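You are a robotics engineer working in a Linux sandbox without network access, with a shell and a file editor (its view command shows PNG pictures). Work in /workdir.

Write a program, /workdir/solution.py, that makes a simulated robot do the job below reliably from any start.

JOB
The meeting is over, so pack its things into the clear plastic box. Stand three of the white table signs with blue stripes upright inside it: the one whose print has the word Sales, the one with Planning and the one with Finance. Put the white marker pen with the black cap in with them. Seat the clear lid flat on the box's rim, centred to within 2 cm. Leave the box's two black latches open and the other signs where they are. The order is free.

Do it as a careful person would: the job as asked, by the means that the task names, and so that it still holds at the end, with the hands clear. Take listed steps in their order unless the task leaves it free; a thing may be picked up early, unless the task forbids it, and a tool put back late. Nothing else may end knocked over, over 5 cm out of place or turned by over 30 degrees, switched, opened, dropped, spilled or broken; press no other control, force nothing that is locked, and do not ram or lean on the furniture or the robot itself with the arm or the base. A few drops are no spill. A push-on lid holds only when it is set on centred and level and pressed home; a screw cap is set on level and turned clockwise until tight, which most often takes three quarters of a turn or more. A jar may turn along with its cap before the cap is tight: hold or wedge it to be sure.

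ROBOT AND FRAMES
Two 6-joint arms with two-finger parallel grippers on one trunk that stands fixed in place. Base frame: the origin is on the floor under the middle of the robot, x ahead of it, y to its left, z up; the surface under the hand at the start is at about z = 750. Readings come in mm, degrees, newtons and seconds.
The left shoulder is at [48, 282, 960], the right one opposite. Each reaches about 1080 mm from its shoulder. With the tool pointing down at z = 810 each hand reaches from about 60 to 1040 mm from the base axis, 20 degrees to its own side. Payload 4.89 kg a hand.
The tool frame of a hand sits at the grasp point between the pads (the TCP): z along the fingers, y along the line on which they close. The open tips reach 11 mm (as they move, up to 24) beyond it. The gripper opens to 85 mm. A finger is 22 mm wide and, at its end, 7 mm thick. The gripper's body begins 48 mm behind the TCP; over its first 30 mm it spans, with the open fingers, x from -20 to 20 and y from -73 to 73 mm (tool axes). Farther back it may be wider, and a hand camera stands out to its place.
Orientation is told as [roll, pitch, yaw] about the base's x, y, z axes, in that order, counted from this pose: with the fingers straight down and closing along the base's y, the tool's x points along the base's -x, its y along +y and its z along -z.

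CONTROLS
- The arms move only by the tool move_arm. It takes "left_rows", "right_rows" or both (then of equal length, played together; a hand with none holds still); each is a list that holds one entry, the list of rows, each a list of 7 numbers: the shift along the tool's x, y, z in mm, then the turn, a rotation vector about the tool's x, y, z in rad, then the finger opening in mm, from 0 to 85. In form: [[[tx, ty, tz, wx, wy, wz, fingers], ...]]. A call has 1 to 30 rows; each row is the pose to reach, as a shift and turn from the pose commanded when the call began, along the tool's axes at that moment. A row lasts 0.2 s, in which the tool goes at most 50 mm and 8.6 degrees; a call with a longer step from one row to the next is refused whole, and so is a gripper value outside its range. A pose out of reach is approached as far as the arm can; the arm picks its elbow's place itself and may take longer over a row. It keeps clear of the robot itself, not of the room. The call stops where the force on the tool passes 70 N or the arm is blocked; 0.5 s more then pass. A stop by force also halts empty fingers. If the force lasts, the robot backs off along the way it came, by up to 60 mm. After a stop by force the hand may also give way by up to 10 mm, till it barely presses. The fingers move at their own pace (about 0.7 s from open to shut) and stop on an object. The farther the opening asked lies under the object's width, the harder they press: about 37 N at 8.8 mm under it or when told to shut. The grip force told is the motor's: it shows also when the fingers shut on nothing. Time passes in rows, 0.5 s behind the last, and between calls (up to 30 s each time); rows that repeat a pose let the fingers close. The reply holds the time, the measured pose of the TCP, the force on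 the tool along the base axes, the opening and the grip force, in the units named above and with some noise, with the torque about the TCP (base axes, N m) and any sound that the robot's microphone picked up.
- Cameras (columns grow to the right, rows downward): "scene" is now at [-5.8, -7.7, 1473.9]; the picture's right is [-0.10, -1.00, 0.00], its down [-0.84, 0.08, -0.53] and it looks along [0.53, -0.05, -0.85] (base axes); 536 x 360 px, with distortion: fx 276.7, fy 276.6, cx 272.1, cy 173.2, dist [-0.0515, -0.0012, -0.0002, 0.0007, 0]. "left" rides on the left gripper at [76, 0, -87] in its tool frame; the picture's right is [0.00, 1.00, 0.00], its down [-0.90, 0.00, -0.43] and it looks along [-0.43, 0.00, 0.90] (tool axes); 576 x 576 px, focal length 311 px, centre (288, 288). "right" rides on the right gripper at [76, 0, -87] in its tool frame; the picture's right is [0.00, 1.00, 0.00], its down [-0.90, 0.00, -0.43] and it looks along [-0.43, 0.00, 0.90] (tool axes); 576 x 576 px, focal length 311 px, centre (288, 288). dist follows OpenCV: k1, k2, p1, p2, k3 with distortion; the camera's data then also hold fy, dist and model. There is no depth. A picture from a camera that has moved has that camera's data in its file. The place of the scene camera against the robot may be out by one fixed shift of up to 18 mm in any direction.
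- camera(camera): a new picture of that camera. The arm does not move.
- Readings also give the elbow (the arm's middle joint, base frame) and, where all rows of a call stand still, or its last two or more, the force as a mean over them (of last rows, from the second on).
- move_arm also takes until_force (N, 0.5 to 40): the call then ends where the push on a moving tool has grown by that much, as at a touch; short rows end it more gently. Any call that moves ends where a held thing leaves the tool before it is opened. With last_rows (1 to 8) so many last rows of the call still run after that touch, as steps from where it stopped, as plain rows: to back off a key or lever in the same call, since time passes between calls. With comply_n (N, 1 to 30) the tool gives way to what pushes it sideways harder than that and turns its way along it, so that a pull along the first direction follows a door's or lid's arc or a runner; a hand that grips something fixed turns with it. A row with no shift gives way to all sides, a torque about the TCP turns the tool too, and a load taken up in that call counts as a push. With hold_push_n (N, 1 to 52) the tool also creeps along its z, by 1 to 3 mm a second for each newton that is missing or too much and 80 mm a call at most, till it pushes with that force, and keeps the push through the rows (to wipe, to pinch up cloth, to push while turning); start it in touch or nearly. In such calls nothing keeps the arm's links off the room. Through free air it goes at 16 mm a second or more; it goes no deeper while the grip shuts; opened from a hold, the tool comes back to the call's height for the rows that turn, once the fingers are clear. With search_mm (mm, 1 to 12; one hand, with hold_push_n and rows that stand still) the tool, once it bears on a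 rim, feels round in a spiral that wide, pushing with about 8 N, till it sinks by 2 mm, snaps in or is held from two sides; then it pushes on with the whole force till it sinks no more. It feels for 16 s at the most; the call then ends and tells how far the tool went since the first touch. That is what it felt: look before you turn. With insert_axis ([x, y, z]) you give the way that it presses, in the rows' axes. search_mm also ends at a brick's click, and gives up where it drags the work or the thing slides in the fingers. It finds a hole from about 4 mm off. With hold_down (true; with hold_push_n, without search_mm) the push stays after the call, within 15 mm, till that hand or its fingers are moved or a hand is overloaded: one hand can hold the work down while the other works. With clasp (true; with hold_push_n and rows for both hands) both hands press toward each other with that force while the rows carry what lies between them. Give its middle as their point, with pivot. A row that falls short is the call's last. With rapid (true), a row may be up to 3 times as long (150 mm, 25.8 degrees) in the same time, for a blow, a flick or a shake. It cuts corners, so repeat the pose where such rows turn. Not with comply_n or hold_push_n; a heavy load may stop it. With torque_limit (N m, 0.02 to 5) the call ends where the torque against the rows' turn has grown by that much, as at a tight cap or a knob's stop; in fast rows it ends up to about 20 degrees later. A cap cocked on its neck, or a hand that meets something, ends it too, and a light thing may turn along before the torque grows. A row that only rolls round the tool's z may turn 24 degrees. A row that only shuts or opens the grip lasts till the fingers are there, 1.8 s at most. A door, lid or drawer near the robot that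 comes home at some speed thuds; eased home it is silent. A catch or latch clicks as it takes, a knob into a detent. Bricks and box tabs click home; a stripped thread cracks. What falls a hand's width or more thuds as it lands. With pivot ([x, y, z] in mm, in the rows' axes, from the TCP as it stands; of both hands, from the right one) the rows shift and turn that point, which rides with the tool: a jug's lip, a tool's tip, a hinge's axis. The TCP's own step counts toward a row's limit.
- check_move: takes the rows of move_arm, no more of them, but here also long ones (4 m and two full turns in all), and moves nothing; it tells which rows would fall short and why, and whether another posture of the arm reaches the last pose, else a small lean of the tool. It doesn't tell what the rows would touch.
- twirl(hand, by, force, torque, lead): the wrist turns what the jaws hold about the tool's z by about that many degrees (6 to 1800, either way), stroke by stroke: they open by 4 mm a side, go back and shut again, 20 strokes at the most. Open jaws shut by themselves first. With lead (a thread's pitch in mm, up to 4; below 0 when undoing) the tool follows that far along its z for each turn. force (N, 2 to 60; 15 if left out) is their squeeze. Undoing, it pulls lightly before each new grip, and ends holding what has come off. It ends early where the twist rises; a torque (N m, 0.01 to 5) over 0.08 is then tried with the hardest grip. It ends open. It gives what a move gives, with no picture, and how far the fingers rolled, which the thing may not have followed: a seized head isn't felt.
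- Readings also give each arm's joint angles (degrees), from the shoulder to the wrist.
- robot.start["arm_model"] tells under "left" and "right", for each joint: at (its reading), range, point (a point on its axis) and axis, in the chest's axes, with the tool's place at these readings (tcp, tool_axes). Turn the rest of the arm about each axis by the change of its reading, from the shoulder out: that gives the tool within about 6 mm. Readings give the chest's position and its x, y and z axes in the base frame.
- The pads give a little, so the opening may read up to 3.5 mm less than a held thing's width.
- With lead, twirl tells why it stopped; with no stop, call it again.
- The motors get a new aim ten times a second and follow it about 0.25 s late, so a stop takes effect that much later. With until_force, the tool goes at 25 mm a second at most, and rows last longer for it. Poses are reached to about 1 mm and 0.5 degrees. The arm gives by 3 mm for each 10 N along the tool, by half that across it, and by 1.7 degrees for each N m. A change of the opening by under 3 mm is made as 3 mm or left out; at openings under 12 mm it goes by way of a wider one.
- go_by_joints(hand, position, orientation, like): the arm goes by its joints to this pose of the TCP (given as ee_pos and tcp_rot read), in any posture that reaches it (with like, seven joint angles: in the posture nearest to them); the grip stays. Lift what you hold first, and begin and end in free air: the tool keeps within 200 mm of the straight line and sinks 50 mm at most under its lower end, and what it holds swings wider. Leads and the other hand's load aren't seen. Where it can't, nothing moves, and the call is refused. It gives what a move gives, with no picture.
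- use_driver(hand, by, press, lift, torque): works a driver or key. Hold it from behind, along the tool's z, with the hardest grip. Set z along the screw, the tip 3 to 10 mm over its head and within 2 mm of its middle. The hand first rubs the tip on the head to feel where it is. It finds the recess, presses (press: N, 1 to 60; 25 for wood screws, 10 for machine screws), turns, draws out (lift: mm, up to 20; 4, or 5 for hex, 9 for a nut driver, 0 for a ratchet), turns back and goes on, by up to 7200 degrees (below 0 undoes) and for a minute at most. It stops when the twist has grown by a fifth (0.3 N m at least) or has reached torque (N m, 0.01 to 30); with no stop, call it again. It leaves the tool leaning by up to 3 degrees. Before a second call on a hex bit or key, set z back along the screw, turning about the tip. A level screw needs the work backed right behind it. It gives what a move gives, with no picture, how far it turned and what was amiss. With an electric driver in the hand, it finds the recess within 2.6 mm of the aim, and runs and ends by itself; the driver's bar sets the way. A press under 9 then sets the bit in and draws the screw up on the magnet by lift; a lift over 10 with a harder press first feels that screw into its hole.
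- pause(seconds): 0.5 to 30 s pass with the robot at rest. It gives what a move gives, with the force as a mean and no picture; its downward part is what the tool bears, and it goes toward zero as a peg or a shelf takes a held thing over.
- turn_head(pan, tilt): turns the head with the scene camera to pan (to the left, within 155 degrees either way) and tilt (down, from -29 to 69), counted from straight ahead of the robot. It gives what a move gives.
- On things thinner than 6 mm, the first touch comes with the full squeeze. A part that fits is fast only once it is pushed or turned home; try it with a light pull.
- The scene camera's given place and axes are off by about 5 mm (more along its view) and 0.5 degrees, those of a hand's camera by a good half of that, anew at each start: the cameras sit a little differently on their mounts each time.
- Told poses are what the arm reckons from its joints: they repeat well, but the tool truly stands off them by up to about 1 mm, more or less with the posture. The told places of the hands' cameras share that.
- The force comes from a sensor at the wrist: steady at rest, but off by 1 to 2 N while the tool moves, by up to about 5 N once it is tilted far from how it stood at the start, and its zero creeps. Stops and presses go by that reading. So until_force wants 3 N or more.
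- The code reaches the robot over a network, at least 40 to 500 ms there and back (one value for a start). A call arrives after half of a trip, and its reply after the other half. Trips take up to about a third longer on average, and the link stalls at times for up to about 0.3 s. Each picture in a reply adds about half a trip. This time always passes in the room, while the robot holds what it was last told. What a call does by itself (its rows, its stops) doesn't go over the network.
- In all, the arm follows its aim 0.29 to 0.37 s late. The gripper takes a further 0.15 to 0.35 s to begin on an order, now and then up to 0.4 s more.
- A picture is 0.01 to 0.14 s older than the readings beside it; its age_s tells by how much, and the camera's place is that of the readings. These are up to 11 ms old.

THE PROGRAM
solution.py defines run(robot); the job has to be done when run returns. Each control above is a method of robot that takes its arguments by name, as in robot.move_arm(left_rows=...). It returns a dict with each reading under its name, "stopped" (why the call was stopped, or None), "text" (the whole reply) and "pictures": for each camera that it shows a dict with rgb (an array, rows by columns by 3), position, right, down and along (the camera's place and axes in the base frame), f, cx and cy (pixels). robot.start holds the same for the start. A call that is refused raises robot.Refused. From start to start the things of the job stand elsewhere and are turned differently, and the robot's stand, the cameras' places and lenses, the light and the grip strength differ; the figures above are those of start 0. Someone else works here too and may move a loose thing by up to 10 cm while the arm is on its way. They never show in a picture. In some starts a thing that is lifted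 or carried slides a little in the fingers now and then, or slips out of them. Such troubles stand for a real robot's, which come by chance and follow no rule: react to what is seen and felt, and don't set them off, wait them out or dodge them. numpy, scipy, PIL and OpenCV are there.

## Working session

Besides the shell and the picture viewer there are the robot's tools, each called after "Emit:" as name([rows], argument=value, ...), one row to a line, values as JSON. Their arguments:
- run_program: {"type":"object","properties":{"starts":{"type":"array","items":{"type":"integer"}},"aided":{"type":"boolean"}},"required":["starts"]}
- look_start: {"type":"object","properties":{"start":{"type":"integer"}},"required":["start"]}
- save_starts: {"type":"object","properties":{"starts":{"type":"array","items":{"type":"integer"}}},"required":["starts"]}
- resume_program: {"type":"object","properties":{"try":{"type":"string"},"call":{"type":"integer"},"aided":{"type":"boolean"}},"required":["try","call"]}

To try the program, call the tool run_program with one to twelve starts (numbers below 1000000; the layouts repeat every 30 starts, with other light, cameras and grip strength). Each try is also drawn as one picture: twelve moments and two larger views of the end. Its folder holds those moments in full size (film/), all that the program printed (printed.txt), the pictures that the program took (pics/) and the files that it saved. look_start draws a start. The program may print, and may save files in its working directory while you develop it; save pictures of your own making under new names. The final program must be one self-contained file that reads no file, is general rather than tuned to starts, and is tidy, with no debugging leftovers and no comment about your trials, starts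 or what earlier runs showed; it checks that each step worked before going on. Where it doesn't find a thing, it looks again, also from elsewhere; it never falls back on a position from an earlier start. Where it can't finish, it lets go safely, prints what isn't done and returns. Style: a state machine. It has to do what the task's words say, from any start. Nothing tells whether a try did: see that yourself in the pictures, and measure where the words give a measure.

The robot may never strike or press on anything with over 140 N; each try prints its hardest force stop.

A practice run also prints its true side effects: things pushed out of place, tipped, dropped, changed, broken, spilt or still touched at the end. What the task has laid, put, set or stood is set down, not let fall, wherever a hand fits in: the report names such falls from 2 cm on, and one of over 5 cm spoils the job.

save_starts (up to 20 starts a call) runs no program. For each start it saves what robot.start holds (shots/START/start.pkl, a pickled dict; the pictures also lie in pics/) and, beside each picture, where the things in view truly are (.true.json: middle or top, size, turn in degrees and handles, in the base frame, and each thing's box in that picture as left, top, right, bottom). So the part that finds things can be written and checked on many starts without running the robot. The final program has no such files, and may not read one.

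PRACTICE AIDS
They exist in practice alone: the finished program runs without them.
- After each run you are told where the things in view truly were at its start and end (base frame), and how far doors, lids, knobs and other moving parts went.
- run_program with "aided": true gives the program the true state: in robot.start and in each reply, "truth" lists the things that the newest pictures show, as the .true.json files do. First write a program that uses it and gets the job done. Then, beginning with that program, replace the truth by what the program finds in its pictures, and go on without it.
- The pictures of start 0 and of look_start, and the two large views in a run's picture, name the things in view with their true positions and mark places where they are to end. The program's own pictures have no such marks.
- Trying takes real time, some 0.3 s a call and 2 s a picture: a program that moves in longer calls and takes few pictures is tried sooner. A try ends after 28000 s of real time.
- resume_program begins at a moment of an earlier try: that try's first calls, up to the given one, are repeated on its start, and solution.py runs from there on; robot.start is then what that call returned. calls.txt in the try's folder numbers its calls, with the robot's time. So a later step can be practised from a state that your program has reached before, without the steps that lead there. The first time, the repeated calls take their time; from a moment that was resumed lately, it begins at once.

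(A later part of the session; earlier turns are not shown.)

View /workdir/runs/057_start144/film.png

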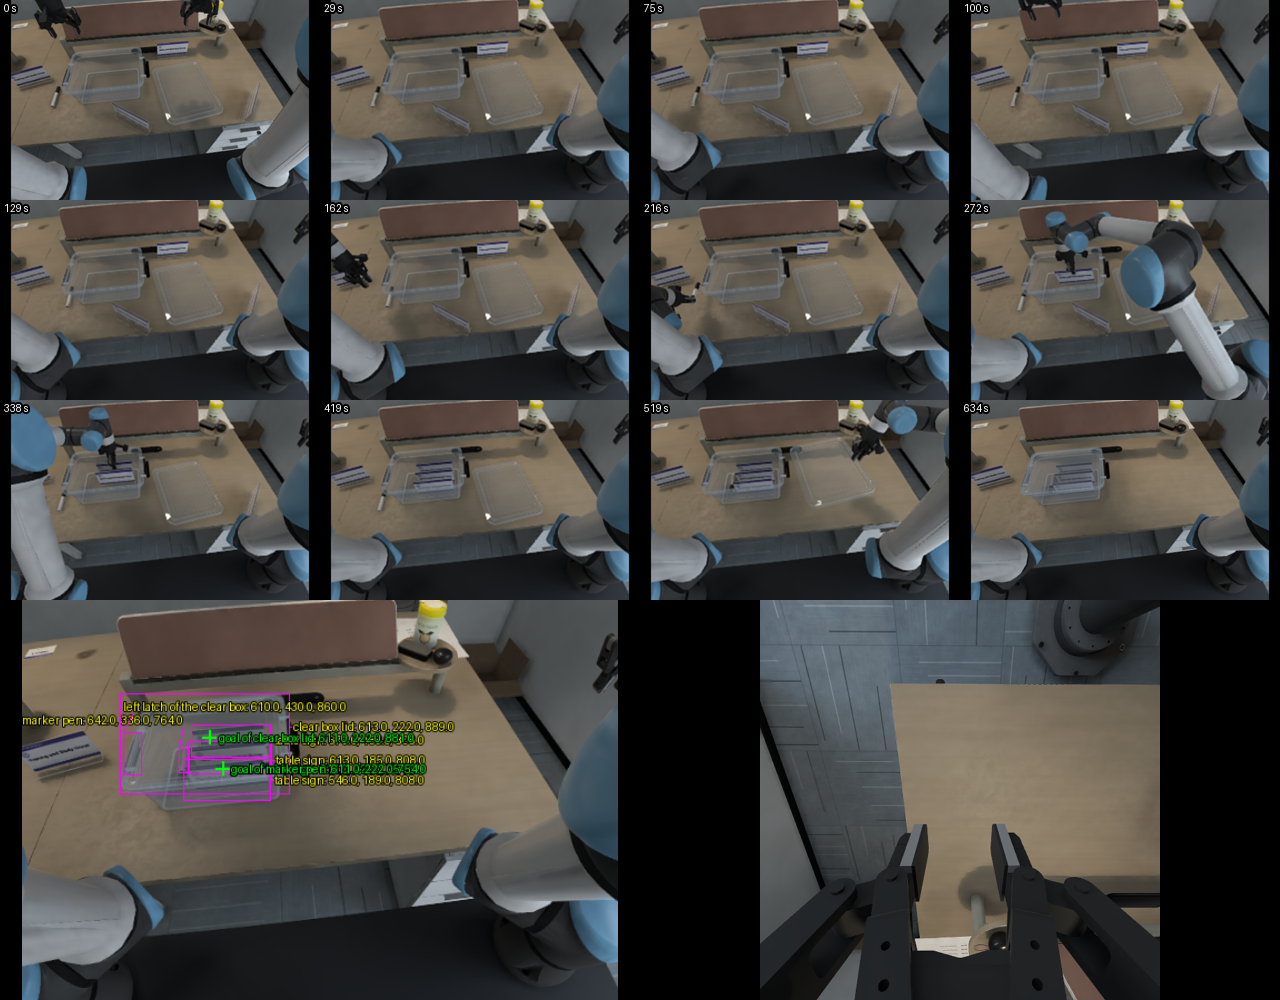

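View /workdir/runs/057_start169/film.png

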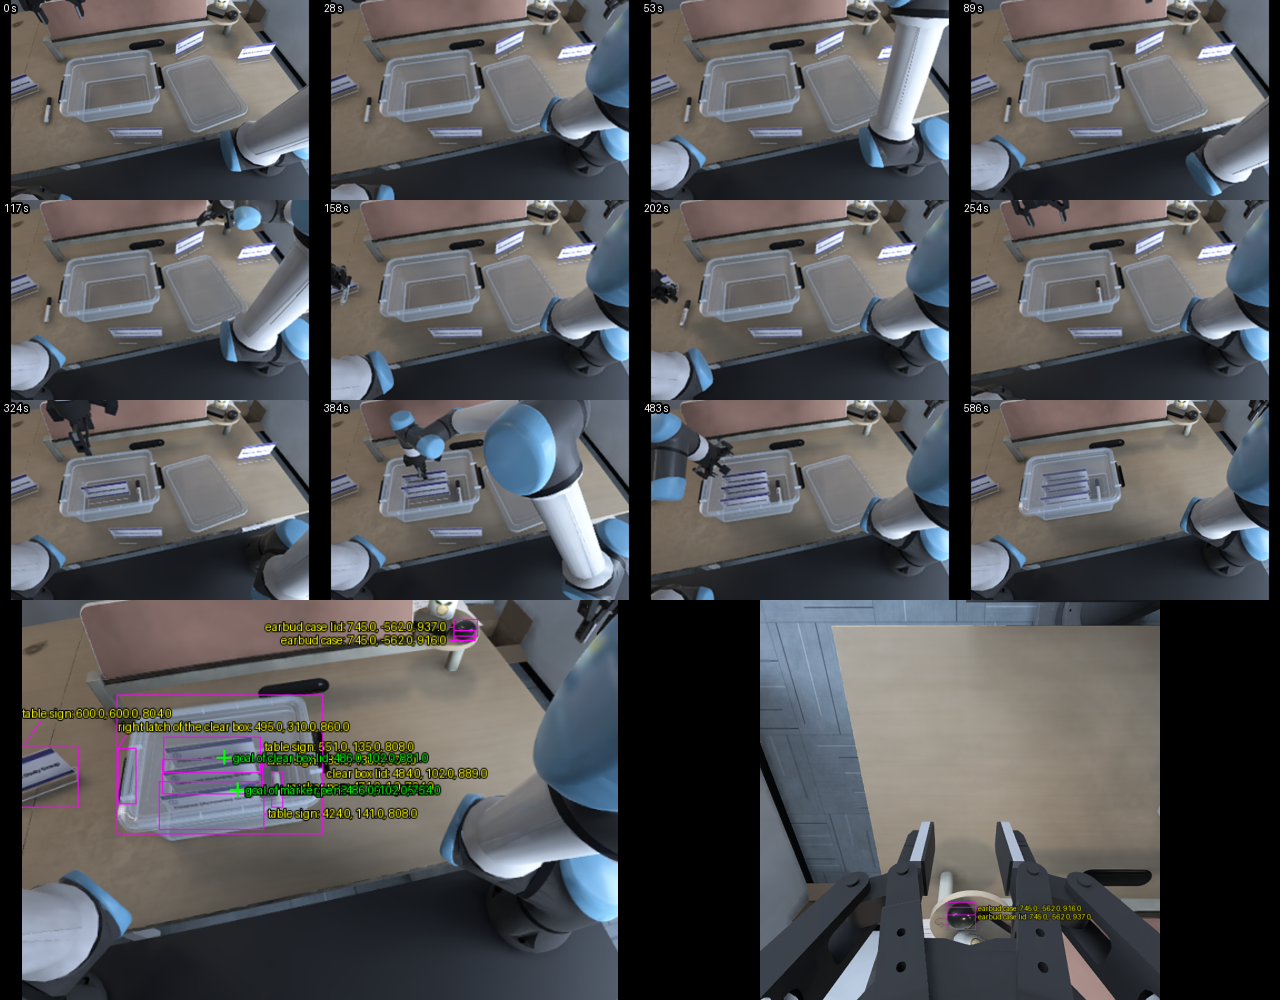

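```bash
cd /workdir && cp solution.py /tmp/final_c.py && rm -rf /tmp/src_final_c && cp -r src /tmp/src_final_c && ls runs/057_start144 runs/057_start144/film && for d in runs/057_*; do echo "== $d"; cat $d/printed.txt; done
```

```text
runs/057_start144:
calls.txt
film
film.png
pics
printed.txt
solution.py

runs/057_start144/film:
00_0s.png
01_29s.png
02_75s.png
03_100s.png
04_129s.png
05_162s.png
06_216s.png
07_272s.png
08_338s.png
09_419s.png
10_519s.png
11_634s.png
== runs/057_start137
All is packed and the lid is seated.
== runs/057_start138
All is packed and the lid is seated.
== runs/057_start141
All is packed and the lid is seated.
== runs/057_start143
All is packed and the lid is seated.
== runs/057_start144
Setback in CARRY: the pen slipped out of the fingers
Setback in CARRY: the lid slipped out of the fingers
All is packed and the lid is seated.
== runs/057_start145
All is packed and the lid is seated.
== runs/057_start146
All is packed and the lid is seated.
== runs/057_start148
All is packed and the lid is seated.
== runs/057_start149
All is packed and the lid is seated.
== runs/057_start150
All is packed and the lid is seated.
== runs/057_start151
All is packed and the lid is seated.
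== runs/057_start169
Setback in CARRY: the pen slipped out of the fingers
All is packed and the lid is seated.
```

```bash
cd /workdir && sed -n 1,560p solution.py
```

```text
"""Pack three named table signs and a marker pen into the clear box and seat its lid.

The job is a state machine (class Job). SURVEY finds the things with the hands' cameras.
CHOOSE picks the next one; INSPECT confirms its place and reads it, SEARCH looks for it
if it is gone. PLAN, APPROACH, TAKE, CARRY and SET_DOWN move it, and it counts as done
once INSPECT has seen it in its place. Any step that fails leads to RECOVER.

Lengths are in mm and angles in degrees, in the robot's base frame. A pose is
[x, y, z, roll, pitch, yaw] of a hand; a frame is a 4 x 4 matrix.
"""
import contextlib
import copy
import enum
import functools
import itertools
from dataclasses import dataclass, field

import cv2
import numpy as np
from scipy import fft, ndimage, optimize, spatial
from scipy.spatial.transform import Rotation

# ---------------------------------------------------------------- sizes of the things

DESK = 750.0

SIGN_HALF, SIGN_FOOT, SIGN_TOP = 100.0, 25.0, 107.0
PEN_HALF, PEN_RADIUS = 67.0, 9.5
BOX_FLOOR, BOX_RIM = 4.0, 140.0
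FLOOR_HALF, MOUTH_HALF, RIM_HALF = (154.0, 109.0), (175.0, 130.0), (194.0, 149.0)
LID_HALF, LID_TOP, LID_PANEL = (197.0, 152.0), 16.0, 6.0
RIDGE_WIDTH = 29.0
LID_SEAT = 131.0
SIGN_LYING = 103.0

# The desk's fittings, in the frame of its pink screen: x along the screen, y toward the robot.
SCREEN_LOW, SCREEN_TOP = 147.0, 328.0
SHELF_PLACE, SHELF_RADIUS, SHELF_TOP = (-507.0, -16.0), 100.0, 155.0
DESK_LOW, DESK_HIGH = (-760.0, 0.0), (700.0, 585.0)

# ---------------------------------------------------------------- frames and solids

DOWN = np.diag([-1.0, 1.0, -1.0, 1.0])


def shift(x=0.0, y=0.0, z=0.0):
    frame = np.eye(4)
    frame[:3, 3] = x, y, z
    return frame


def turn(axis, degrees):
    frame = np.eye(4)
    i, j = {"x": (1, 2), "y": (2, 0), "z": (0, 1)}[axis]
    c, s = np.cos(np.radians(degrees)), np.sin(np.radians(degrees))
    frame[i, i], frame[i, j], frame[j, i], frame[j, j] = c, -s, s, c
    return frame


def standing(x, y, yaw, z=DESK):
    return shift(x, y, z) @ turn("z", yaw)


def tipped(degrees):
    """A sign tipped over the edge of its foot that it then leans toward."""
    edge = -np.sign(degrees) * SIGN_FOOT
    return shift(y=edge) @ turn("x", degrees) @ shift(y=-edge)


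def inverse(frame):
    return np.linalg.inv(frame)


def apply(frame, points):
    return np.asarray(points, float) @ frame[:3, :3].T + frame[:3, 3]


def heading(frame):
    return float(np.degrees(np.arctan2(frame[1, 0], frame[0, 0])))


def lean(frame):
    return float(np.degrees(np.arccos(np.clip(frame[2, 2], -1, 1))))


def wrap(angle, period=360.0):
    return (angle + period / 2) % period - period / 2


def apart(a, b):
    """Level distance between the origins of two frames."""
    return float(np.linalg.norm(a[:2, 3] - b[:2, 3]))


def frames_of(poses):
    poses = np.asarray(poses, float)
    flat = poses.reshape(-1, 6)
    frames = np.tile(np.eye(4), (len(flat), 1, 1))
    frames[:, :3, :3] = Rotation.from_euler("xyz", flat[:, 3:], degrees=True).as_matrix()
    frames[:, :3, 3] = flat[:, :3]
    return (frames @ DOWN).reshape(poses.shape[:-1] + (4, 4))


def pose_of(frame):
    r = frame @ DOWN
    angles = np.arctan2([r[2, 1], -r[2, 0], r[1, 0]], [r[2, 2], np.hypot(r[2, 1], r[2, 2]), r[0, 0]])
    return np.r_[frame[:3, 3], np.degrees(angles)]


def moved(pose, x=0.0, y=0.0, z=0.0):
    return pose + [x, y, z, 0, 0, 0]


def at_height(pose, z):
    return moved(pose, z=z - pose[2])


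def backed(pose, distance):
    """The pose drawn back along its fingers."""
    return moved(pose, *(-distance * frames_of(pose)[:3, 2]))


def sample_path(poses, step, turn_step):
    """Poses along straight legs, the first given one left out."""
    out = []
    for a, b in zip(poses[:-1], poses[1:]):
        count = max(np.linalg.norm(b[:3] - a[:3]) / step, np.linalg.norm(b[3:] - a[3:]) / turn_step, 1)
        out.append(np.linspace(a, b, int(np.ceil(count)) + 1)[1:])
    return np.concatenate(out)


def about(waypoints, pivot):
    """The way from the first waypoint on, bent so that this point of the tool's frame goes straight."""
    waypoints = np.array(waypoints)
    waypoints[:, :3] += frames_of(waypoints)[:, :3, :3] @ pivot
    poses = sample_path(waypoints, np.inf, 15)
    poses[:, :3] -= frames_of(poses)[:, :3, :3] @ pivot
    return list(poses)


def outline_distance(x, y, half_x, half_y, corner):
    """Signed distance from a rectangle with round corners."""
    dx, dy = np.abs(x) - half_x + corner, np.abs(y) - half_y + corner
    return np.hypot(np.maximum(dx, 0), np.maximum(dy, 0)) + np.minimum(np.maximum(dx, dy), 0) - corner


def extrude(level, z, low, high):
    """Signed distance from a prism, given that from its cross-section."""
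    upright = np.maximum(low - z, z - high)
    return np.hypot(np.maximum(level, 0), np.maximum(upright, 0)) + np.minimum(np.maximum(level, upright), 0)


def block(p, half_x, half_y, low, high, corner=0.0):
    return extrude(outline_distance(p[:, 0], p[:, 1], half_x, half_y, corner), p[:, 2], low, high)


def sign_solid(p):
    return np.minimum(block(p, SIGN_HALF, 2.5, 0, SIGN_TOP), block(p, SIGN_HALF, SIGN_FOOT, 0, 4))


def pen_solid(p):
    return block(p, PEN_HALF, PEN_RADIUS + 1, 0, 2 * PEN_RADIUS + 2)


def lid_solid(p):
    edge = outline_distance(p[:, 0], p[:, 1], *LID_HALF, 35)
    ridge = np.abs(edge + RIDGE_WIDTH / 2) - RIDGE_WIDTH / 2
    return np.minimum(extrude(edge, p[:, 2], 0, LID_PANEL), extrude(ridge, p[:, 2], 0, LID_TOP))


def box_solid(p):
    x, y, z = p.T
    flare = (MOUTH_HALF[0] - FLOOR_HALF[0]) * np.clip(z / 110, 0, 1)
    wall = outline_distance(x, y, FLOOR_HALF[0] + flare, FLOOR_HALF[1] + flare, 12 + flare)
    mouth = outline_distance(x, y, *MOUTH_HALF, 30)
    rim = outline_distance(x, y, *RIM_HALF, 35)
    latch = outline_distance(np.abs(x) - 204, y, 18, 62, 4)
    lugs = outline_distance(np.abs(x) - 195, y, 12, 70, 2)
    return np.minimum.reduce([
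        extrude(np.abs(wall - 2) - 2, z, 0, BOX_RIM),
        extrude(np.maximum(rim, -mouth), z, BOX_RIM - 14, BOX_RIM),
        extrude(latch, z, 88, 128),
        extrude(lugs, z, 115, BOX_RIM + 5)])


def screen_solid(p):
    return np.minimum.reduce([
        block(p + [0, 13, 0], 410, 13, SCREEN_LOW - 12, SCREEN_TOP + 4),
        block(p + [80, 11, 0], 530, 21, SCREEN_LOW - 48, SCREEN_LOW - 6),
        block(p + [-428, 11, 0], 22, 21, 0, SCREEN_LOW),
        block(p + [575, 11, 0], 22, 21, 0, SCREEN_LOW)])


def shelf_solid(p):
    """The disc with the small things on it, and the tall canister at its back."""
    disc = np.hypot(p[:, 0], p[:, 1]) - SHELF_RADIUS
    canister = np.hypot(p[:, 0] + 7, p[:, 1] + 50) - 48
    return np.minimum(extrude(disc, p[:, 2], SHELF_TOP - 18, SHELF_TOP + 28),
                      extrude(canister, p[:, 2], SHELF_TOP, SHELF_TOP + 135))


def stand_solid(p):
    """The robot's own platform and the post of its head."""
    return np.minimum(block(p, 150, 600, -100, 50), block(p, 50, 50, 0, 800, 50))


def lattice(xs, ys, zs, radius):
    return np.array([(x, y, z, radius) for x in xs for y in ys for z in zs], float)


def round_rectangle(half_x, half_y, corner, spacing):
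    """Points along a rectangle with round corners, and their outward normals."""
    points, normals = [], []
    for k in range(4):
        long, short = (half_x, half_y) if k % 2 else (half_y, half_x)
        count = int(round(2 * (long - corner) / spacing))
        side = (np.arange(count) + 0.5) / count * 2 * (long - corner) - (long - corner)
        count = max(1, int(round(corner * np.pi / 2 / spacing)))
        angle = (np.arange(count) + 0.5) / count * np.pi / 2
        arc = np.c_[np.cos(angle), np.sin(angle)]
        quarter = turn("z", 90 * k)[:2, :2].T
        points += [np.c_[np.full(len(side), short), side] @ quarter,
                   (arc * corner + [short - corner, long - corner]) @ quarter]
        normals += [np.tile([1.0, 0.0], (len(side), 1)) @ quarter, arc @ quarter]
    return np.concatenate(points), np.concatenate(normals)


def _lid_balls():
    edge = round_rectangle(LID_HALF[0] - 8, LID_HALF[1] - 8, 28, 12)[0]
    return np.r_[np.c_[edge, np.full((len(edge), 2), 8.0)],
                 lattice(np.linspace(-160, 160, 11), np.linspace(-115, 115, 9), [8], 6)]


SOLIDS = {"sign": sign_solid, "pen": pen_solid, "lid": lid_solid, "box": box_solid,
          "screen": screen_solid, "shelf": shelf_solid, "stand": stand_solid}
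EXTENTS = {"sign": 150, "pen": 75, "lid": 250, "box": 290, "screen": 700, "shelf": 320, "stand": 810}
HEIGHTS = {"sign": SIGN_TOP, "pen": 2 * PEN_RADIUS, "lid": LID_TOP, "box": BOX_RIM,
           "screen": SCREEN_LOW + SCREEN_TOP, "shelf": SHELF_TOP, "hand": 0}
_SIGN_STEPS = np.linspace(2 - SIGN_HALF, SIGN_HALF - 2, 15)
BALLS = {
    "sign": np.r_[lattice(_SIGN_STEPS, [0], np.linspace(15, SIGN_TOP - 2, 6), 2),
                  lattice(_SIGN_STEPS, [2 - SIGN_FOOT, 0, SIGN_FOOT - 2], [2], 2)],
    "pen": lattice(np.linspace(9 - PEN_HALF, PEN_HALF - 9, 13), [0], [PEN_RADIUS], PEN_RADIUS),
    "lid": _lid_balls(),
    "box": lattice([-RIM_HALF[0], RIM_HALF[0]], [-RIM_HALF[1], RIM_HALF[1]], [BOX_RIM], 0)}


@dataclass(eq=False)
class Thing:
    """Something on the desk. Its frame lies under its middle, with x along its length."""
    kind: str
    frame: np.ndarray
    name: str = ""
    lost: bool = False       # it has to be searched for
    doubted: bool = False    # a close look has to confirm its frame before anything else is done
    placed: bool = False     # it was set down by a hand, not dropped
    rechecked: bool = False  # an approach was already broken off to look at it again
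    tries: int = 0
    searches: int = 0
    vanished_at: tuple = None                     # x and y of the place round which it is searched for
    mistakes: list = field(default_factory=list)  # where it was supposed to be, but was not
    eyes: list = field(default_factory=list)      # places from which it was looked for in vain
    views: list = field(default_factory=list)     # pictures of it since it last moved
    misses: list = field(default_factory=list)    # grasp poses that did not work

    @property
    def place(self):
        return self.frame[:3, 3]

    @property
    def middle(self):
        return apply(self.frame, [0, 0, HEIGHTS[self.kind] / 2])

    @property
    def face(self):
        """The normal of the side by which it is recognised."""
        return self.frame[:3, 1 if self.kind == "sign" else 2]

    @property
    def lowest(self):
        return float((self.points()[:, 2] - BALLS[self.kind][:, 3]).min())

    def forget_looks(self):
        self.vanished_at, self.eyes, self.views = None, [], []

    def points(self):
        return apply(self.frame, BALLS[self.kind][:, :3])

    def distance(self, points):
        local = apply(inverse(self.frame), points)
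        distance = np.linalg.norm(local, axis=1) - EXTENTS[self.kind]
        near = distance < 100
        distance[near] = SOLIDS[self.kind](local[near])
        return distance


# ---------------------------------------------------------------- arms

TOOL_LENGTH, WRIST_LINK, WRIST_OFFSET, UPPER_ARM, FOREARM = 242.0, 100.0, 134.0, 425.0, 392.0
UPPER_OFFSET, LINK_RADIUS, WRIST_LIMIT = 138.0, 56.0, 168.0
OPEN, FINGER_END = 85.0, 7.0
ROWS_PER_CALL = 30
DRIFT_GAIN = np.array([0.8, 0.8, 0.8, 0.3, 0.3, 0.3])


class Setback(Exception):
    """A step did not go as it should."""


def tip_reach(opening):
    """How far the fingertips stand beyond the grasp point."""
    return float(np.sqrt(57.15 ** 2 - (opening / 2 - 4.9) ** 2) - 32.7)


def finger_balls(opening):
    half, tip = opening / 2, tip_reach(opening)
    return np.r_[lattice([-7, 0, 7], [-half - 4, half + 4], tip - np.array([4, 12, 20, 28, 36]), 4),
                 lattice([-5, 5], [-half - 8, half + 8], tip - np.array([20, 30]), 6)]


def hand_balls(opening, camera):
    """Balls that fill the gripper behind its pads, in the tool frame."""
    half, tip = opening / 2, tip_reach(opening)
    joint = np.array([half + 18, tip - 46])
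    knuckle = np.array([np.interp(opening, [0, 30, 85], [53, 58, 64]),
                        np.interp(opening, [0, 30, 85], [-57, -62, -80])])
    links = np.r_[np.linspace(joint, knuckle, 6), np.linspace(knuckle, [30, -88], 4)[1:]]
    ring = [(27 * np.cos(a), 27 * np.sin(a), -108, 12) for a in np.arange(12) * np.pi / 6]
    return np.r_[[(x, side * y, z, 9) for y, z in links for x in (-9, 9) for side in (-1, 1)],
                 lattice([0], [-22, 0, 22], [-67, -88], 20), ring,
                 lattice([0], [0], np.arange(-135, -230, -22), 41),
                 lattice([-41], [0], [-90, -105], 21),
                 [(*(camera + [8, 0, -10]), 22), (55, 0, -110, 11)]]


def camera_frame(picture):
    frame = np.eye(4)
    frame[:3] = np.c_[picture["right"], picture["down"], picture["along"], picture["position"]]
    return frame


class Link:
    """The robot, with its newest readings."""

    def __init__(self, robot):
        self.robot = robot
        self.last = dict(robot.start)

    def call(self, control, **arguments):
        try:
            reply = getattr(self.robot, control)(**arguments)
        except self.robot.Refused as refusal:
            raise Setback(f"{control} was refused: {refusal}") from refusal
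        self.last.update(reply)
        return reply


class Arm:
    """One arm: what it reads, where its links lie at a pose, and its moves."""

    def __init__(self, link, name):
        self.link, self.name = link, name
        self.side = 1 if name == "left" else -1
        start = link.last
        self.base = np.array(start["arm_model"][name]["point"][0]) + start["chest position"]
        self.park = np.array([400.0, self.side * 560, 1150, 0, 0, 0])
        self.opening = OPEN
        self.aim = self.park
        self.aim = self.pose
        self.mount = inverse(self.frame) @ camera_frame(start["pictures"][name])
        self.lens_steps, self.lens_error = np.zeros(6), np.eye(4)
        self.load, self.load_width = None, 0.0

    @property
    def pose(self):
        pose = np.r_[self.link.last[self.name + "_ee_pos"], self.link.last[self.name + "_tcp_rot"]]
        pose[5] = self.aim[5] + wrap(pose[5] - self.aim[5])
        return pose

    @property
    def frame(self):
        return frames_of(self.pose)

    @property
    def width(self):
        return float(self.link.last[self.name + "_gripper_width"])

    @property
    def arrived(self):
        error = self.pose - self.aim
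        return np.linalg.norm(error[:3]) < 15 and np.linalg.norm(error[3:]) < 5

    @property
    def holding(self):
        return self.load is not None and self.width > 0.4 * self.load_width

    def links(self, frames):
        """For these tool frames: points along the lower and the upper arm, whether in reach, and the last joint."""
        axis = frames[:, :3, 2]
        wrist = frames[:, :3, 3] - TOOL_LENGTH * axis
        out = wrist - self.base
        radius = np.maximum(np.hypot(out[:, 0], out[:, 1]), WRIST_OFFSET + 1)
        swing = np.arctan2(out[:, 1], out[:, 0]) + self.side * np.arcsin(WRIST_OFFSET / radius)
        ahead = np.c_[np.cos(swing), np.sin(swing), np.zeros(len(swing))]
        across = np.c_[-ahead[:, 1], ahead[:, 0], ahead[:, 2]]
        link = np.cross(axis, across)
        bend = np.linalg.norm(link, axis=1)
        link /= np.maximum(bend, 1e-6)[:, None]
        knee = wrist - WRIST_LINK * link
        far, high = ((knee - self.base) * ahead).sum(1), knee[:, 2] - self.base[2]
        span = np.hypot(far, high)
        slope = np.arctan2(high, far) + np.arccos(np.clip(
            (UPPER_ARM ** 2 + span ** 2 - FOREARM ** 2) / (2 * UPPER_ARM * span), -1, 1))
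        elbow = self.base + UPPER_ARM * (np.cos(slope)[:, None] * ahead + np.sin(slope)[:, None] * [0, 0, 1])
        end = knee + self.side * WRIST_OFFSET * across
        tool_x = frames[:, :3, 0]
        twist = np.degrees(np.arctan2((np.cross(link, tool_x) * axis).sum(1), -(link * tool_x).sum(1)))
        reached = ((span < UPPER_ARM + FOREARM - 12) & (span > 150) & (far > 60) & (bend > 0.55)
                   & (np.abs(twist) < WRIST_LIMIT))
        lower = [wrist, wrist - 25 * axis, (wrist + knee) / 2, knee, knee - 25 * link, (knee + end) / 2, end]
        lower += [end + (elbow - end) * part for part in np.linspace(0.14, 1, 7)]
        shoulder = self.base - self.side * UPPER_OFFSET * across
        upper = [(shoulder + self.base) / 2] + [shoulder + (elbow - self.base) * part for part in np.linspace(0, 1, 8)]
        return np.stack(lower, 1), np.stack(upper, 1), reached, twist

    def parked_body(self):
        """Points that fill the parked hand and arm, each to about the radius of a link."""
        frame = frames_of(self.park)
        lower, upper, _, _ = self.links(frame[None])
        return np.r_[apply(frame, [(0, 0, z) for z in (-25, -70, -130, -190)] + [(55, 0, -95)]), lower[0], upper[0]]

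    def unwound(self, poses, start=None):
        """The same poses, their yaws counted so that the way there keeps the last joint in its range."""
        both = np.vstack([self.aim if start is None else start, poses])
        bearings = np.degrees(np.arctan2(both[:, 1] - self.base[1], both[:, 0] - self.base[0]))
        twists = self.links(frames_of(both))[3]
        yaws = both[0, 5] + wrap(bearings - bearings[0]) + twists - twists[0]
        both[:, 5] = yaws + wrap(both[:, 5] - yaws)
        return both[1:].reshape(np.shape(poses))

    def rows(self, poses):
        steps = inverse(frames_of(self.aim)) @ frames_of(poses)
        rows = np.c_[steps[:, :3, 3], Rotation.from_matrix(steps[:, :3, :3]).as_rotvec(),
                     np.full(len(poses), self.opening)]
        return {self.name + "_rows": [rows.tolist()]}

    def reaches(self, waypoints):
        """Whether the robot itself says that it can go this way, as far as one call can describe it."""
        poses = sample_path([self.aim, *waypoints], 150, 40)[:ROWS_PER_CALL]
        poses = poses[np.logical_and.accumulate(np.abs(poses[:, 5] - self.aim[5]) < 150)]
        return "every row is in reach" in self.link.call("check_move", **self.rows(poses))["text"]

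    def play(self, poses, **options):
        """Go through the poses, one a row. Returns why the arm stopped early, if it did."""
        for first in range(0, len(poses), ROWS_PER_CALL):
            part = poses[first:first + ROWS_PER_CALL]
            reply = self.link.call("move_arm", **self.rows(part), **options)
            stopped = reply["stopped"]
            nearest = np.linalg.norm(np.c_[part[:, :3] - self.pose[:3], wrap(part[:, 3:] - self.pose[3:])], axis=1)
            self.aim = part[np.argmin(nearest) if stopped else -1].copy()
            if not stopped and not self.arrived:
                self.link.call("pause", seconds=1)
            short = not stopped and not self.arrived
            if stopped or short or "out of reach" in reply["text"]:
                self.aim = self.pose
            if self.load is not None and not self.holding:
                raise Setback(f"the {self.load.name} slipped out of the fingers")
            if short:
                raise Setback(f"the {self.name} arm did not reach its pose")
            if stopped:
                return stopped
        return None

    def follow(self, waypoints, step=42.0, turn_step=6.5):
        """Travel along the waypoints, easing in and out in each call. The readings keep the aim from drifting."""
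        poses = sample_path([self.aim, *waypoints], step / 4, turn_step / 4)
        for part in np.array_split(poses, 1 + len(poses) // (3 * ROWS_PER_CALL)):
            picks, index = [], -1
            while index < len(part) - 1:
                index += min(4, len(picks) + 1, (len(part) - index) // 2)
                picks.append(index)
            stopped = self.play(part[picks])
            if stopped:
                raise Setback(f"the {self.name} arm stopped on its way: {stopped}")
            self.aim = self.aim + DRIFT_GAIN * (self.pose - self.aim)

    def feel(self, goal, force=4.0, step=4.0):
        """Creep toward the goal; True if something was touched before it."""
        return bool(self.play(sample_path([self.aim, goal], step, 1.0), until_force=force))

    def grip(self, opening):
        self.opening = opening
        self.play(np.array([self.aim, self.aim]))

    def picture(self):
        return self.link.call("camera", camera=self.name)["pictures"][self.name]


# ---------------------------------------------------------------- pictures


def blurred(image, sigma):
    return cv2.GaussianBlur(image, (0, 0), sigma) if sigma > 0.3 else image


def ramp(value, low, high):
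    return np.clip((value - low) / (high - low), 0, 1)


def contrast(image, sigma, scale):
    return np.tanh((image - blurred(image, sigma)) / scale)


def marks(xs, ys, zs, weight):
    """A grid of points that share a weight."""
    return lattice(xs, ys, zs, weight / (len(xs) * len(ys) * len(zs)))


def rings(half, profile):
    """Weighted points on rings, each given by its inset from an outline, its corner radius, height and weight."""
    out = []
    for inset, corner, z, weight in profile:
        points = round_rectangle(half[0] - inset, half[1] - inset, corner, 12)[0]
        out.append(np.c_[points, np.tile([z, weight / len(points)], (len(points), 1))])
    return np.concatenate(out)


def pad_edges():
    """Light and dark points beside the edges of both open pads, in the tool frame."""
    pad, edges = np.linspace(-20, 8, 12), []
    for side in (-1, 1):
        for xs, y, zs, weight in (([-10], 42.8, pad, 0.1), (np.linspace(-7, 7, 8), 42.8, [11.9], 0.1),
                                  ([11], 44.4, pad, -0.1), ([11], 49.0, pad[:6], 0.05)):
            edges += [marks(xs, [side * (y - 0.7)], zs, weight), marks(xs, [side * (y + 0.7)], zs, -weight)]
    return np.concatenate(edges)


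def sign_pattern():
    stripes, paper, parts = [14, 93, 100], [24, 36, 70, 84], []
    for side in (-1, 1):
        half, end, beyond = side * np.linspace(5, 95, 13), [side * 94], [side * 103]
        parts += [("violet", np.r_[marks(half, [0], stripes, 0.5), marks(half, [0], [30, 78, 114], -0.5),
                                   marks(end, [0], stripes, 0.15), marks(beyond, [0], stripes, -0.15)]),
                  ("light", np.r_[marks(half, [0], paper, 0.5), marks(half, [0], stripes, -0.5),
                                  marks(end, [0], paper, 0.15), marks(beyond, [0], paper, -0.15)])]
    return parts


def pen_pattern():
    """Both sides of the barrel, its two ends, and the cap, beside which a shadow may lie."""
    body, cap, across, axis = np.linspace(-63, 17, 13), np.linspace(26, 62, 7), [-5, 0, 5], [PEN_RADIUS]
    parts = [np.r_[marks(body, [0, side * 6], axis, 0.9), marks(body, [side * 13], axis, -0.9)] for side in (-1, 1)]
    parts += [np.r_[marks([-63], across, axis, 0.7), marks([-71], across, axis, -0.7)],
              np.r_[marks([17], across, axis, 0.5), marks([25], across, axis, -0.5)]]
    return [("white", part) for part in parts] + [
        ("light", np.r_[marks(cap, [-6, -2, 2, 6], axis, -0.9), marks(cap, [-14, 14], axis, 0.9)])]


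def outline_pattern():
    """The four sides of the lid, hazy within and clear without."""
```

```bash
cd /workdir && sed -n 1440,1950p solution.py
```

```text
        self.just_seen = None
        self.transfer = None
        self.into_box = True
        self.way_out = []
        self.surveys = 0

    def run(self):
        state, steps, setbacks = State.START, 0, 0
        while state is not State.DONE:
            steps += 1
            if steps > MAX_STEPS or setbacks > MAX_SETBACKS:
                state = State.FINISH
            try:
                state = getattr(self, state.name.lower())()
            except Exception as setback:
                print(f"Setback in {state.name}: {setback}")
                setbacks += 1
                state = State.DONE if state is State.FINISH else State.RECOVER
        left = self.undone()
        print("Not done: " + "; ".join(left) + "." if left else "All is packed and the lid is seated.")

    # ---- what is known

    @property
    def signs(self):
        return [thing for thing in self.things if thing.kind == "sign"]

    @property
    def wanted_signs(self):
        return [sign for sign in self.signs if sign.name in WORDS]

    @property
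    def contents(self):
        """What has to go into the box, as far as it has been found."""
        return [self.pen] + self.wanted_signs

    def in_box(self, thing):
        points = apply(inverse(self.box.frame), thing.points())
        return bool((np.abs(points[:, :2]) < MOUTH_HALF).all() and points[:, 2].max() < BOX_RIM - 10)

    def stands_in_box(self, sign):
        return self.in_box(sign) and lean(sign.frame) < 5

    def done(self, thing):
        """Whether the thing was set down and seen in its place. A sign must also leave room for the others."""
        if self.box.lost or thing.lost or thing.doubted or not thing.placed:
            return False
        local = inverse(self.box.frame) @ thing.frame
        if thing is self.lid:
            return bool(np.hypot(*local[:2, 3]) < 8 and abs(local[2, 3] - LID_SEAT) < 4 and lean(local) < 1.5)
        if thing is self.pen:
            return self.in_box(thing)
        ends = apply(local, [(-SIGN_HALF, 0, 0), (SIGN_HALF, 0, 0)])[:, 1]
        in_line = bool(np.abs(ends - SIGN_SPACING * round(ends.mean() / SIGN_SPACING)).max() < 14)
        return self.stands_in_box(thing) and (in_line or all(map(self.stands_in_box, self.wanted_signs)))

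    def packed(self):
        return sum(self.done(thing) for thing in self.contents) == len(WORDS) + 1

    def undone(self):
        packed = [thing.name for thing in self.contents if self.done(thing)]
        left = [f"the {word} sign is not standing in the box" for word in WORDS if word not in packed]
        left += ["the pen is not in the box"] * (self.pen.name not in packed)
        return left + ["the lid is not seated on the box"] * (not self.done(self.lid))

    def rank(self, thing):
        """First what has fallen over or onto the box, from the top down, then the pen; last what keeps failing."""
        points = apply(inverse(self.box.frame), thing.points())
        astray = lean(thing.frame) > 5 or (np.abs(points[:, :2]) < RIM_HALF).all(1).any()
        return thing.tries // 5, -thing.middle[2] * astray, thing is not self.pen, thing.tries

    def goals(self, thing):
        """Costs and frames of the places at which the thing should end."""
        if not self.into_box:
            return self.planner.free_places(thing)
        if thing is self.lid:
            return [(0, self.box.frame @ shift(z=LID_SEAT))]
        floor = self.box.frame @ shift(z=BOX_FLOOR)
        if thing is self.pen:
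            return [(abs(across) / 10, floor @ standing(end * 110, across, 90, 0))
                    for end in (-1, 1) for across in (0, -20, 20)]
        return [(abs(abs(along) - 35) / 8, floor @ shift(along, slot * SIGN_SPACING))
                for along in (-35, 35, -45, 45, -20, 20, 0) for slot in (-1, 0, 1)]

    def update(self, thing, frame):
        """Take over a newly seen frame. What stands in the box goes along with it, and rests on its floor."""
        if thing is self.box and not thing.lost:
            travel = displacement(thing, Thing("box", frame))
            frame = frame @ turn("z", 180 * round((heading(thing.frame) - heading(frame)) / 180))
            for other in self.contents + [self.lid]:
                if travel > 8 and other.placed and apart(other.frame, thing.frame) < RIM_HALF[0]:
                    other.frame = frame @ inverse(thing.frame) @ other.frame
                    other.doubted |= travel > 30
        thing.frame, thing.lost = frame, False
        if thing in self.contents and not self.box.lost and self.in_box(thing):
            thing.frame = shift(z=max(0, DESK + BOX_FLOOR - thing.lowest)) @ frame

    def covered(self):
        """Whether the lid lies on the box or leans against it."""
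        if self.lid.lost or self.box.lost:
            return False
        points = apply(inverse(self.box.frame), self.lid.points())
        return bool(((np.abs(points[:, :2]) < RIM_HALF).all(1) & (points[:, 2] > 60)).any())

    def possible(self, thing):
        """False for what would lie in the desk or on its head, and for a lid that dips into the box or floats."""
        if thing.lowest < DESK - 15 or lean(thing.frame) > 150:
            return False
        if thing.kind != "lid" or self.box.lost:
            return True
        points = apply(inverse(self.box.frame), thing.points())
        over = points[(np.abs(points[:, :2]) < FLOOR_HALF).all(1), 2]
        return over.min() > BOX_RIM - 30 if len(over) else thing.lowest < DESK + 25

    def readable(self, sign, view):
        """Whether the view shows the whole line of the sign's print, near enough and with nothing in front of it."""
        return (view.legibility(sign) > 0.5 and view.shares(sign).min() > 0.95
                and not self.planner.hidden(sign, view.eye, [PRINT_LINE]))

    def sight(self, thing, view, strictness=1.0):
        """The thing as the view shows it near its last place, or None. A sign is best known by its word."""
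        signs = [sign for sign in self.signs if sign.name and not sign.lost and sign is not thing]
        toward_eye = thing.face * np.sign((view.eye - thing.middle) @ thing.face)
        view = view.without([sign for sign in signs if (sign.middle - thing.middle) @ toward_eye > 0])
        alone = view.without(signs) if thing.kind == "sign" else view
        same = Thing(thing.kind, thing.frame)
        settle([view, *thing.views], same)
        if thing.kind == "sign" and lean(thing.frame) > 5:
            found = [upended([view, *thing.views], same)]
        else:
            found = spot([view], thing.kind, [attitude(thing.frame)], around(thing, 115), signs)
        merits = {}
        for other in filter(self.possible, found + [same]):
            word, by_word = None, False
            if thing.name in WORDS:
                word = read(view, other)
                by_word = word or (self.readable(other, view) and not self.stands_in_box(other))
            if word == thing.name if by_word else strength([alone], other) >= strictness * PROOF[thing.kind]:
                merits[other] = strength([view], other) + 0.04 * (other is same) + 0.12 * bool(word)
        return max(merits, key=merits.get, default=None)

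    def mixed_up(self, thing, view):
        """If another of the three signs is found in this one's place, change their names over."""
        word = read(view, thing) if thing.name in WORDS else None
        for other in self.wanted_signs:
            if other is not thing and other.name == word:
                other.name, thing.name = thing.name, other.name
                other.placed = thing.placed = other.placed and thing.placed
                other.doubted = thing.doubted = True
                return True
        return False

    # ---- moves

    def drive(self, arm, goal):
        ways = self.planner.routes(arm, arm.aim, arm.unwound(goal), max(arm.opening, arm.width))
        for way in itertools.islice(ways, 3):
            if arm.reaches(way):
                arm.follow(way)
                return True
        return False

    def travel(self, arm, goal, opening=OPEN):
        """Bring the empty hand to the goal, the other arm being parked first. False if there is no way."""
        if arm is not self.arm:
            if not self.drive(self.arm, self.arm.park):
                return False
            self.arm = arm
        arm.opening = opening
        return self.drive(arm, goal)

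    def look(self, thing, distance, slant):
        for arm, pose in self.planner.looks(thing, distance, slant)[:12]:
            if self.travel(arm, pose):
                return View(arm.picture(), arm)
        return None

    def lose_load(self):
        """What the hand held has left it, and has to be searched for from there."""
        thing, self.arm.load = self.arm.load, None
        thing.frame, thing.lost = self.arm.frame @ inverse(self.transfer.grip.hold), True
        thing.forget_looks()

    def let_go(self):
        """Lower what the hand holds until it rests on something or the arm goes no lower, and open the fingers."""
        arm = self.arm
        start = arm.aim
        with contextlib.suppress(Setback):
            arm.feel(at_height(start, DESK + 15), 8)
        self.lose_load()
        arm.grip(self.transfer.grip.opening)
        arm.follow([start], 25)

    # ---- states

    def start(self):
        for arm in self.arms:
            arm.follow([arm.park])
        return State.SURVEY

    def survey(self):
        """Look over the whole desk with both hands' cameras for all that is missing; have other signs read anew."""
        dx, dy, spin = SURVEY_SHIFTS[self.surveys]
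        self.surveys += 1
        views, pads = [], []
        for arm in self.arms:
            pictures, mounts = [], []
            for x, y, pitch, yaw in SURVEY[arm.name]:
                if self.travel(arm, np.array([x + dx, y + dy, SURVEY_HEIGHT, 0, pitch, yaw + spin])):
                    pictures.append(arm.picture())
                    mounts.append(inverse(arm.frame) @ camera_frame(pictures[-1]))
            if pictures and not arm.lens_steps.any():
                arm.mount = np.mean(mounts, 0)
                pads.append(calibrate(arm, pictures))
            views += [View(picture, arm) for picture in pictures]
        if not views:
            raise Setback("no picture of the desk could be taken")
        if self.screen.lost:
            screen = spot(views, "screen", [shift(z=DESK)], (650, 1050, -200, 250))[0]
            if support(views, screen) < PROOF["screen"]:
                return State.CHOOSE
            self.update(self.screen, screen.frame)
            self.things.append(Thing("shelf", screen.frame @ shift(*SHELF_PLACE)))
        for thing in [self.box, self.lid] + self.contents:
            if thing.lost:
                thing.forget_looks()
                self.rediscover(thing, views, WORKSPACE)
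                thing.searches = MAX_SEARCHES if thing.lost else 0
        if len(self.wanted_signs) < len(WORDS):
            known = [sign for sign in self.signs if not sign.lost]
            for sign in known:
                if sign.name == OTHER_SIGN:
                    sign.name, sign.tries = "", sign.tries + 1
            self.things += distinct(views, spot(views, "sign", [shift(z=DESK)], WORKSPACE, known, 9), known)
        if len(pads) == len(self.arms):
            plain = [thing for thing in [self.box, self.lid, *self.signs]
                     if not thing.lost and strength(views, thing) > 0.3]
            fit(sightings(views, plain) + pads, plain, (1.5, 0), arms=self.arms)
        return State.CHOOSE

    def rediscover(self, thing, views, region):
        """Take the likeliest place of a lost thing from the views. A close look has to confirm it."""
        known = [other for other in self.planner.obstacles(thing) if other.kind == thing.kind]
        views, proof = [view.without(known) for view in views], PROOF[thing.kind]

        plain = spot(views, thing.kind, fallen_rests(thing.kind) if thing.tries else [shift(z=DESK)], region, known, 3)
        askew = []
        if thing is self.lid and not self.box.lost:
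            if not any(strength(views, other) > 1.3 * proof and self.possible(other) for other in plain):
                askew = sift(views, "lid", "outline", leaning_lids(self.box))
        elif thing.kind == "sign" and region is not WORKSPACE and len(views) > 1:
            askew = sift(views, "sign", "sign", tumbled_signs(views, region))
            askew += [upended(views, other) for other in askew]

        def merit(other):
            errors = sum(displacement(other, wrong) < 15 for wrong in thing.mistakes)
            return support(views, other) * (1 if other in plain else 0.9) / 2 ** errors

        found = [other for other in plain + askew
                 if merit(other) > proof and strength(views, other) > 0.5 * proof and self.possible(other)]
        if found:
            self.update(thing, max(found, key=merit).frame)
            thing.doubted = thing is self.box or thing.tries > 0

    def choose(self):
        """Decide what to do next: find, confirm, or move something."""
        can_survey = self.surveys < len(SURVEY_SHIFTS)
        if self.screen.lost:
            return State.SURVEY if can_survey else State.FINISH
        active = [thing for thing in [self.box, self.lid] + self.contents if thing.tries < MAX_TRIES]
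        missing = [thing for thing in active if thing.lost and not self.covered()]
        for self.subject in missing:
            if self.subject.searches < MAX_SEARCHES:
                return State.SEARCH
        for self.subject in sorted(self.signs, key=lambda sign: -sign.place[1]):
            if not self.subject.name:
                return State.INSPECT
        if can_survey and (missing or len(self.wanted_signs) < len(WORDS)):
            return State.SURVEY
        active = [thing for thing in active if not thing.lost]
        if self.box not in active or not self.undone():
            return State.FINISH
        for self.subject in active:
            if self.subject.doubted:
                return State.INSPECT
        todo = [self.lid] if self.packed() or self.covered() else [t for t in self.contents if not self.done(t)]
        todo = [thing for thing in todo if thing in active]
        if not todo:
            return State.FINISH
        self.subject = min(todo, key=self.rank)
        return State.PLAN if self.subject is self.just_seen else State.INSPECT

    def inspect(self):
        """Take a close look at the subject to confirm and refine its place, and read it if it is a new sign."""
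        thing, self.just_seen = self.subject, None
        for _ in range(2):
            view = self.look(thing, *CLOSE_LOOK[thing.kind])
            if view is None:
                break
            thing.eyes.append(view.eye)
            seen = self.sight(thing, view)
            if seen is None:
                if self.mixed_up(thing, view):
                    return State.CHOOSE
                continue
            thing.rechecked = thing.rechecked and displacement(seen, thing) < 8
            self.update(thing, seen.frame)
            if not thing.name:
                word = read(view, thing)
                if word and word not in [sign.name for sign in self.signs]:
                    thing.name = word
                elif self.readable(thing, view):
                    break
                else:
                    continue
            thing.forget_looks()
            thing.doubted, self.just_seen = False, thing
            return State.CHOOSE
        if thing.name:
            thing.mistakes.append(Thing(thing.kind, thing.frame))
            thing.lost, thing.tries = True, thing.tries + 1
        elif view is None or seen or thing.tries:
            thing.name = OTHER_SIGN
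        else:
            self.things.remove(thing)
        return State.CHOOSE

    def search(self):
        """Look for a lost thing round the place where it was last, from new sides each time."""
        thing = self.subject
        thing.searches += 1
        thing.vanished_at = thing.vanished_at or tuple(thing.middle[:2])
        area = Thing("pen", standing(*thing.vanished_at, 30 * thing.searches, DESK + 40), eyes=thing.eyes)
        for _ in range(4):
            view = self.look(area, *WIDE_LOOK[thing.kind])
            if view:
                thing.eyes.append(view.eye)
                thing.views.append(view)
        if thing.views:
            self.rediscover(thing, thing.views, around(area, 300))
            thing.doubted, thing.eyes = True, thing.eyes if thing.lost else []
        return State.CHOOSE

    def plan(self):
        """Choose arm, grip and goal. What cannot go straight into the box is first put on a free part of the desk."""
        thing, self.just_seen = self.subject, None
        thing.tries += 1
        ready = thing is not self.lid or self.packed()
        ways = [(True, False)] * ready + [(False, True)] * (thing.kind == "sign") + [(False, False)]
        for snug, (self.into_box, by_foot) in itertools.product((False, True), ways):
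            self.transfer = self.planner.transfer(thing, self.goals(thing), by_foot, snug)
            if self.transfer:
                return State.APPROACH
        thing.tries += MAX_TRIES // 4
        return State.CHOOSE

    def approach(self):
        """Go over the thing, see that it is still there, and bring the open fingers round it."""
        plan, thing = self.transfer, self.subject
        arm, peek = plan.arm, plan.hover
        thing.misses.append(plan.grasp)
        if thing.kind == "sign":
            poses = [moved(plan.hover, *(side * thing.frame[:2, 1])) for side in (0, -75, 75)]
            poses = [pose for pose in poses if self.planner.path_room(arm, [plan.hover, pose], 40) >= MARGIN] or [peek]
            eyes = [apply(frames_of(pose), arm.mount[:3, 3]) for pose in poses]
            peek = poses[int(np.argmax([min(0.0016, legibility(eye, thing)) for eye in eyes]))]
        if not self.travel(arm, peek, plan.opening):
            return State.CHOOSE
        view = View(arm.picture(), arm)
        seen = self.sight(thing, view)
        changed = displacement(seen, thing) > 8 if seen else strength([view], thing) < 0.7 * PROOF[thing.kind]
        if changed and not thing.rechecked:
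            thing.rechecked = True
            thing.misses.pop()
            return State.CHOOSE
        arm.follow([plan.hover], 25)
        if not arm.reaches([plan.grasp, *plan.exit]):
            return State.CHOOSE
        self.way_out = [plan.hover]
        up = thing.frame[:3, 2] if thing is self.lid else -frames_of(plan.grasp)[:3, 2]
        if thing is self.lid:
            touched = arm.feel(moved(plan.grasp, *(14 * up)), 5) or arm.feel(moved(plan.grasp, *(-12 * up)), 3, 1.5)
        else:
            touched = arm.feel(plan.grasp, 5)
        if touched and (arm.aim[:3] - plan.grasp[:3]) @ up > plan.grip.slack:
            raise Setback(f"the fingers met something before they were round the {thing.name}")
        if touched and thing is not self.lid:
            arm.play(np.array([moved(arm.aim, *(3.2 * up))] * 2))
        return State.TAKE

    def take(self):
        """Shut the fingers, check the grip and lift. The pen is taken as deep as what it lies on allows."""
        plan, thing, arm = self.transfer, self.subject, self.arm
        if thing is self.pen:
            arm.grip(SNUG_OPENING["pen"])
            arm.feel(backed(arm.aim, -9), step=1.2)
        arm.grip(0)
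        if not -2.5 < arm.width - HELD_WIDTH[thing.kind] < (6 if plan.grip.by_foot else 3):
            arm.grip(plan.opening)
            raise Setback(f"the fingers did not close on the {thing.name}")
        thing.misses, thing.mistakes, thing.searches = [], [], 0
        thing.placed = thing.rechecked = False
        arm.load, arm.load_width, self.way_out = thing, min(arm.width, HELD_WIDTH[thing.kind]), plan.exit[-1:]
        arm.follow(plan.exit, 20, 4)
        self.way_out = []
        return State.CARRY

    def carry(self):
        """Bring the thing over its goal, and see that the box is still there."""
        plan, thing, arm = self.transfer, self.subject, self.arm
        options = self.planner.settings(arm, thing, plan.grip, arm.aim, self.goals(thing))
        options = [option for option in options
                   if all(np.linalg.norm(option[2][:3] - pose[:3]) > 80 for pose in plan.barred)]
        ways = ((goal, setting, way) for _, goal, setting in options[:20]
                for way in self.planner.carries(arm, thing, plan.grip.hold, arm.aim, goal, setting)
                if arm.reaches(way))
        plan.goal, plan.setting, way = next(ways, (None, None, None))
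        if way is None:
            raise Setback(f"there is no free way for the {thing.name}")
        arm.follow(way, 24, 5)
        if not arm.reaches([moved(plan.setting, z=-8), *plan.retreat(plan.setting, arm.aim)]):
            plan.barred.append(plan.setting)
            return State.CARRY
        if self.into_box:
            view = View(arm.picture(), arm)
            seen = self.sight(self.box, view, 0.7)
            if seen and displacement(seen, self.box) > 10 and support([view], seen) > support([view], self.box) + 0.1:
                self.update(self.box, seen.frame)
                return State.CARRY
        return State.SET_DOWN

    def set_down(self):
        """Lower the thing until it rests, let go and draw back."""
        plan, thing, arm = self.transfer, self.subject, self.arm
        self.way_out = [arm.aim]
        if thing is self.lid and self.into_box:
            self.hook_lid()
        else:
            arm.feel(moved(plan.setting, z=9))
            arm.feel(moved(plan.setting, z=-12), step=1.5)
        if arm.aim[2] - plan.setting[2] > 35:
            raise Setback(f"the {thing.name} met something above its place")
        arm.load = None
        thing.frame, thing.placed, thing.doubted = plan.goal, True, True
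        if self.into_box:
            last = thing is not self.lid and all(other.placed for other in self.contents)
            for other in [self.box] + self.wanted_signs * last:
                other.doubted = True
        self.way_out = plan.retreat(arm.aim, self.way_out[0])
        arm.grip(RIGHTING_OPENING if plan.grip.by_foot else plan.grip.opening - 4)
        for speed in (4, 15, 25) if plan.grip.by_foot else (25,):
            arm.follow(self.way_out[:1], speed)
            self.way_out.pop(0)
        return State.CHOOSE

    def hook_lid(self):
        """Work the far skirt of the lid down over the rim, draw the box square with it, and lower the near side."""
        plan, arm = self.transfer, self.arm
        tool = frames_of(plan.setting)
        far = plan.goal[:3, 3] - tool[:3, 3]
        axes = plan.goal @ turn("z", 90 * round((np.degrees(np.arctan2(far[1], far[0])) - heading(plan.goal)) / 90))
        axes[:3, 3] = tool[:3, 3]

        def pose(ahead, aside, up, tilt):
            frame = axes @ shift(ahead, aside, up) @ turn("y", tilt) @ inverse(axes) @ tool
            return arm.unwound(pose_of(frame))

        arm.follow([pose(5, 0, 55, 5)], 10, 2)
        arm.feel(pose(5, 0, 20, 5), 6)
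        for ahead, aside, tilt in ((5, 5, 5.3), (4, -5, 5.6), (3, 3, 6), (0, 1, 6), (-10, 1, 6), (-8, 1, 5.5)):
            arm.feel(pose(ahead, aside, 20, tilt), 12, 3)
        if not arm.feel(pose(-8, 1, 2, 1), 6, 2):
            arm.feel(pose(-8, 1, -6, 0), 5, 1.5)

    def recover(self):
        """Get clear after a setback and doubt all near the hand. What it still holds goes to a free place."""
        arm, self.just_seen = self.arm, None
        for thing in [self.box, self.lid] + self.contents:
            sheltered = thing is not self.lid and self.done(thing) and (thing is self.pen or self.subject is self.lid)
            if apart(thing.frame, arm.frame) < 200 + EXTENTS[thing.kind] and not sheltered:
                thing.doubted = True
        if arm.load is not None and not arm.holding:
            self.lose_load()
            self.link.call("pause", seconds=1.5)
        rise = 30 if arm.aim[2] < SURVEY_HEIGHT else 0
        ways = [self.way_out] + [[moved(arm.aim, x, y, rise)] for x, y in ((0, 0), (30, 0), (0, 30), (0, -30))]
        self.way_out = []
        arm.follow(next((way for way in ways if way and arm.reaches(way)), ways[1]), 20)
        if arm.load is None:
            return State.CHOOSE
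        plan = self.transfer
        plan.setbacks += 1
        if plan.setbacks <= MAX_PLACES:
            plan.barred += [plan.setting] * (plan.setting is not None)
            self.into_box = False
            return State.CARRY
        self.let_go()
        return State.CHOOSE

    def finish(self):
        """Put down what is still held, and take the hands clear."""
        if self.arm.holding:
            self.let_go()
        self.arm.load = None
        if not self.drive(self.arm, self.arm.park):
            self.arm.follow([at_height(self.arm.aim, SURVEY_HEIGHT)], 20)
        return State.DONE


def run(robot):
    Job(robot).run()
```

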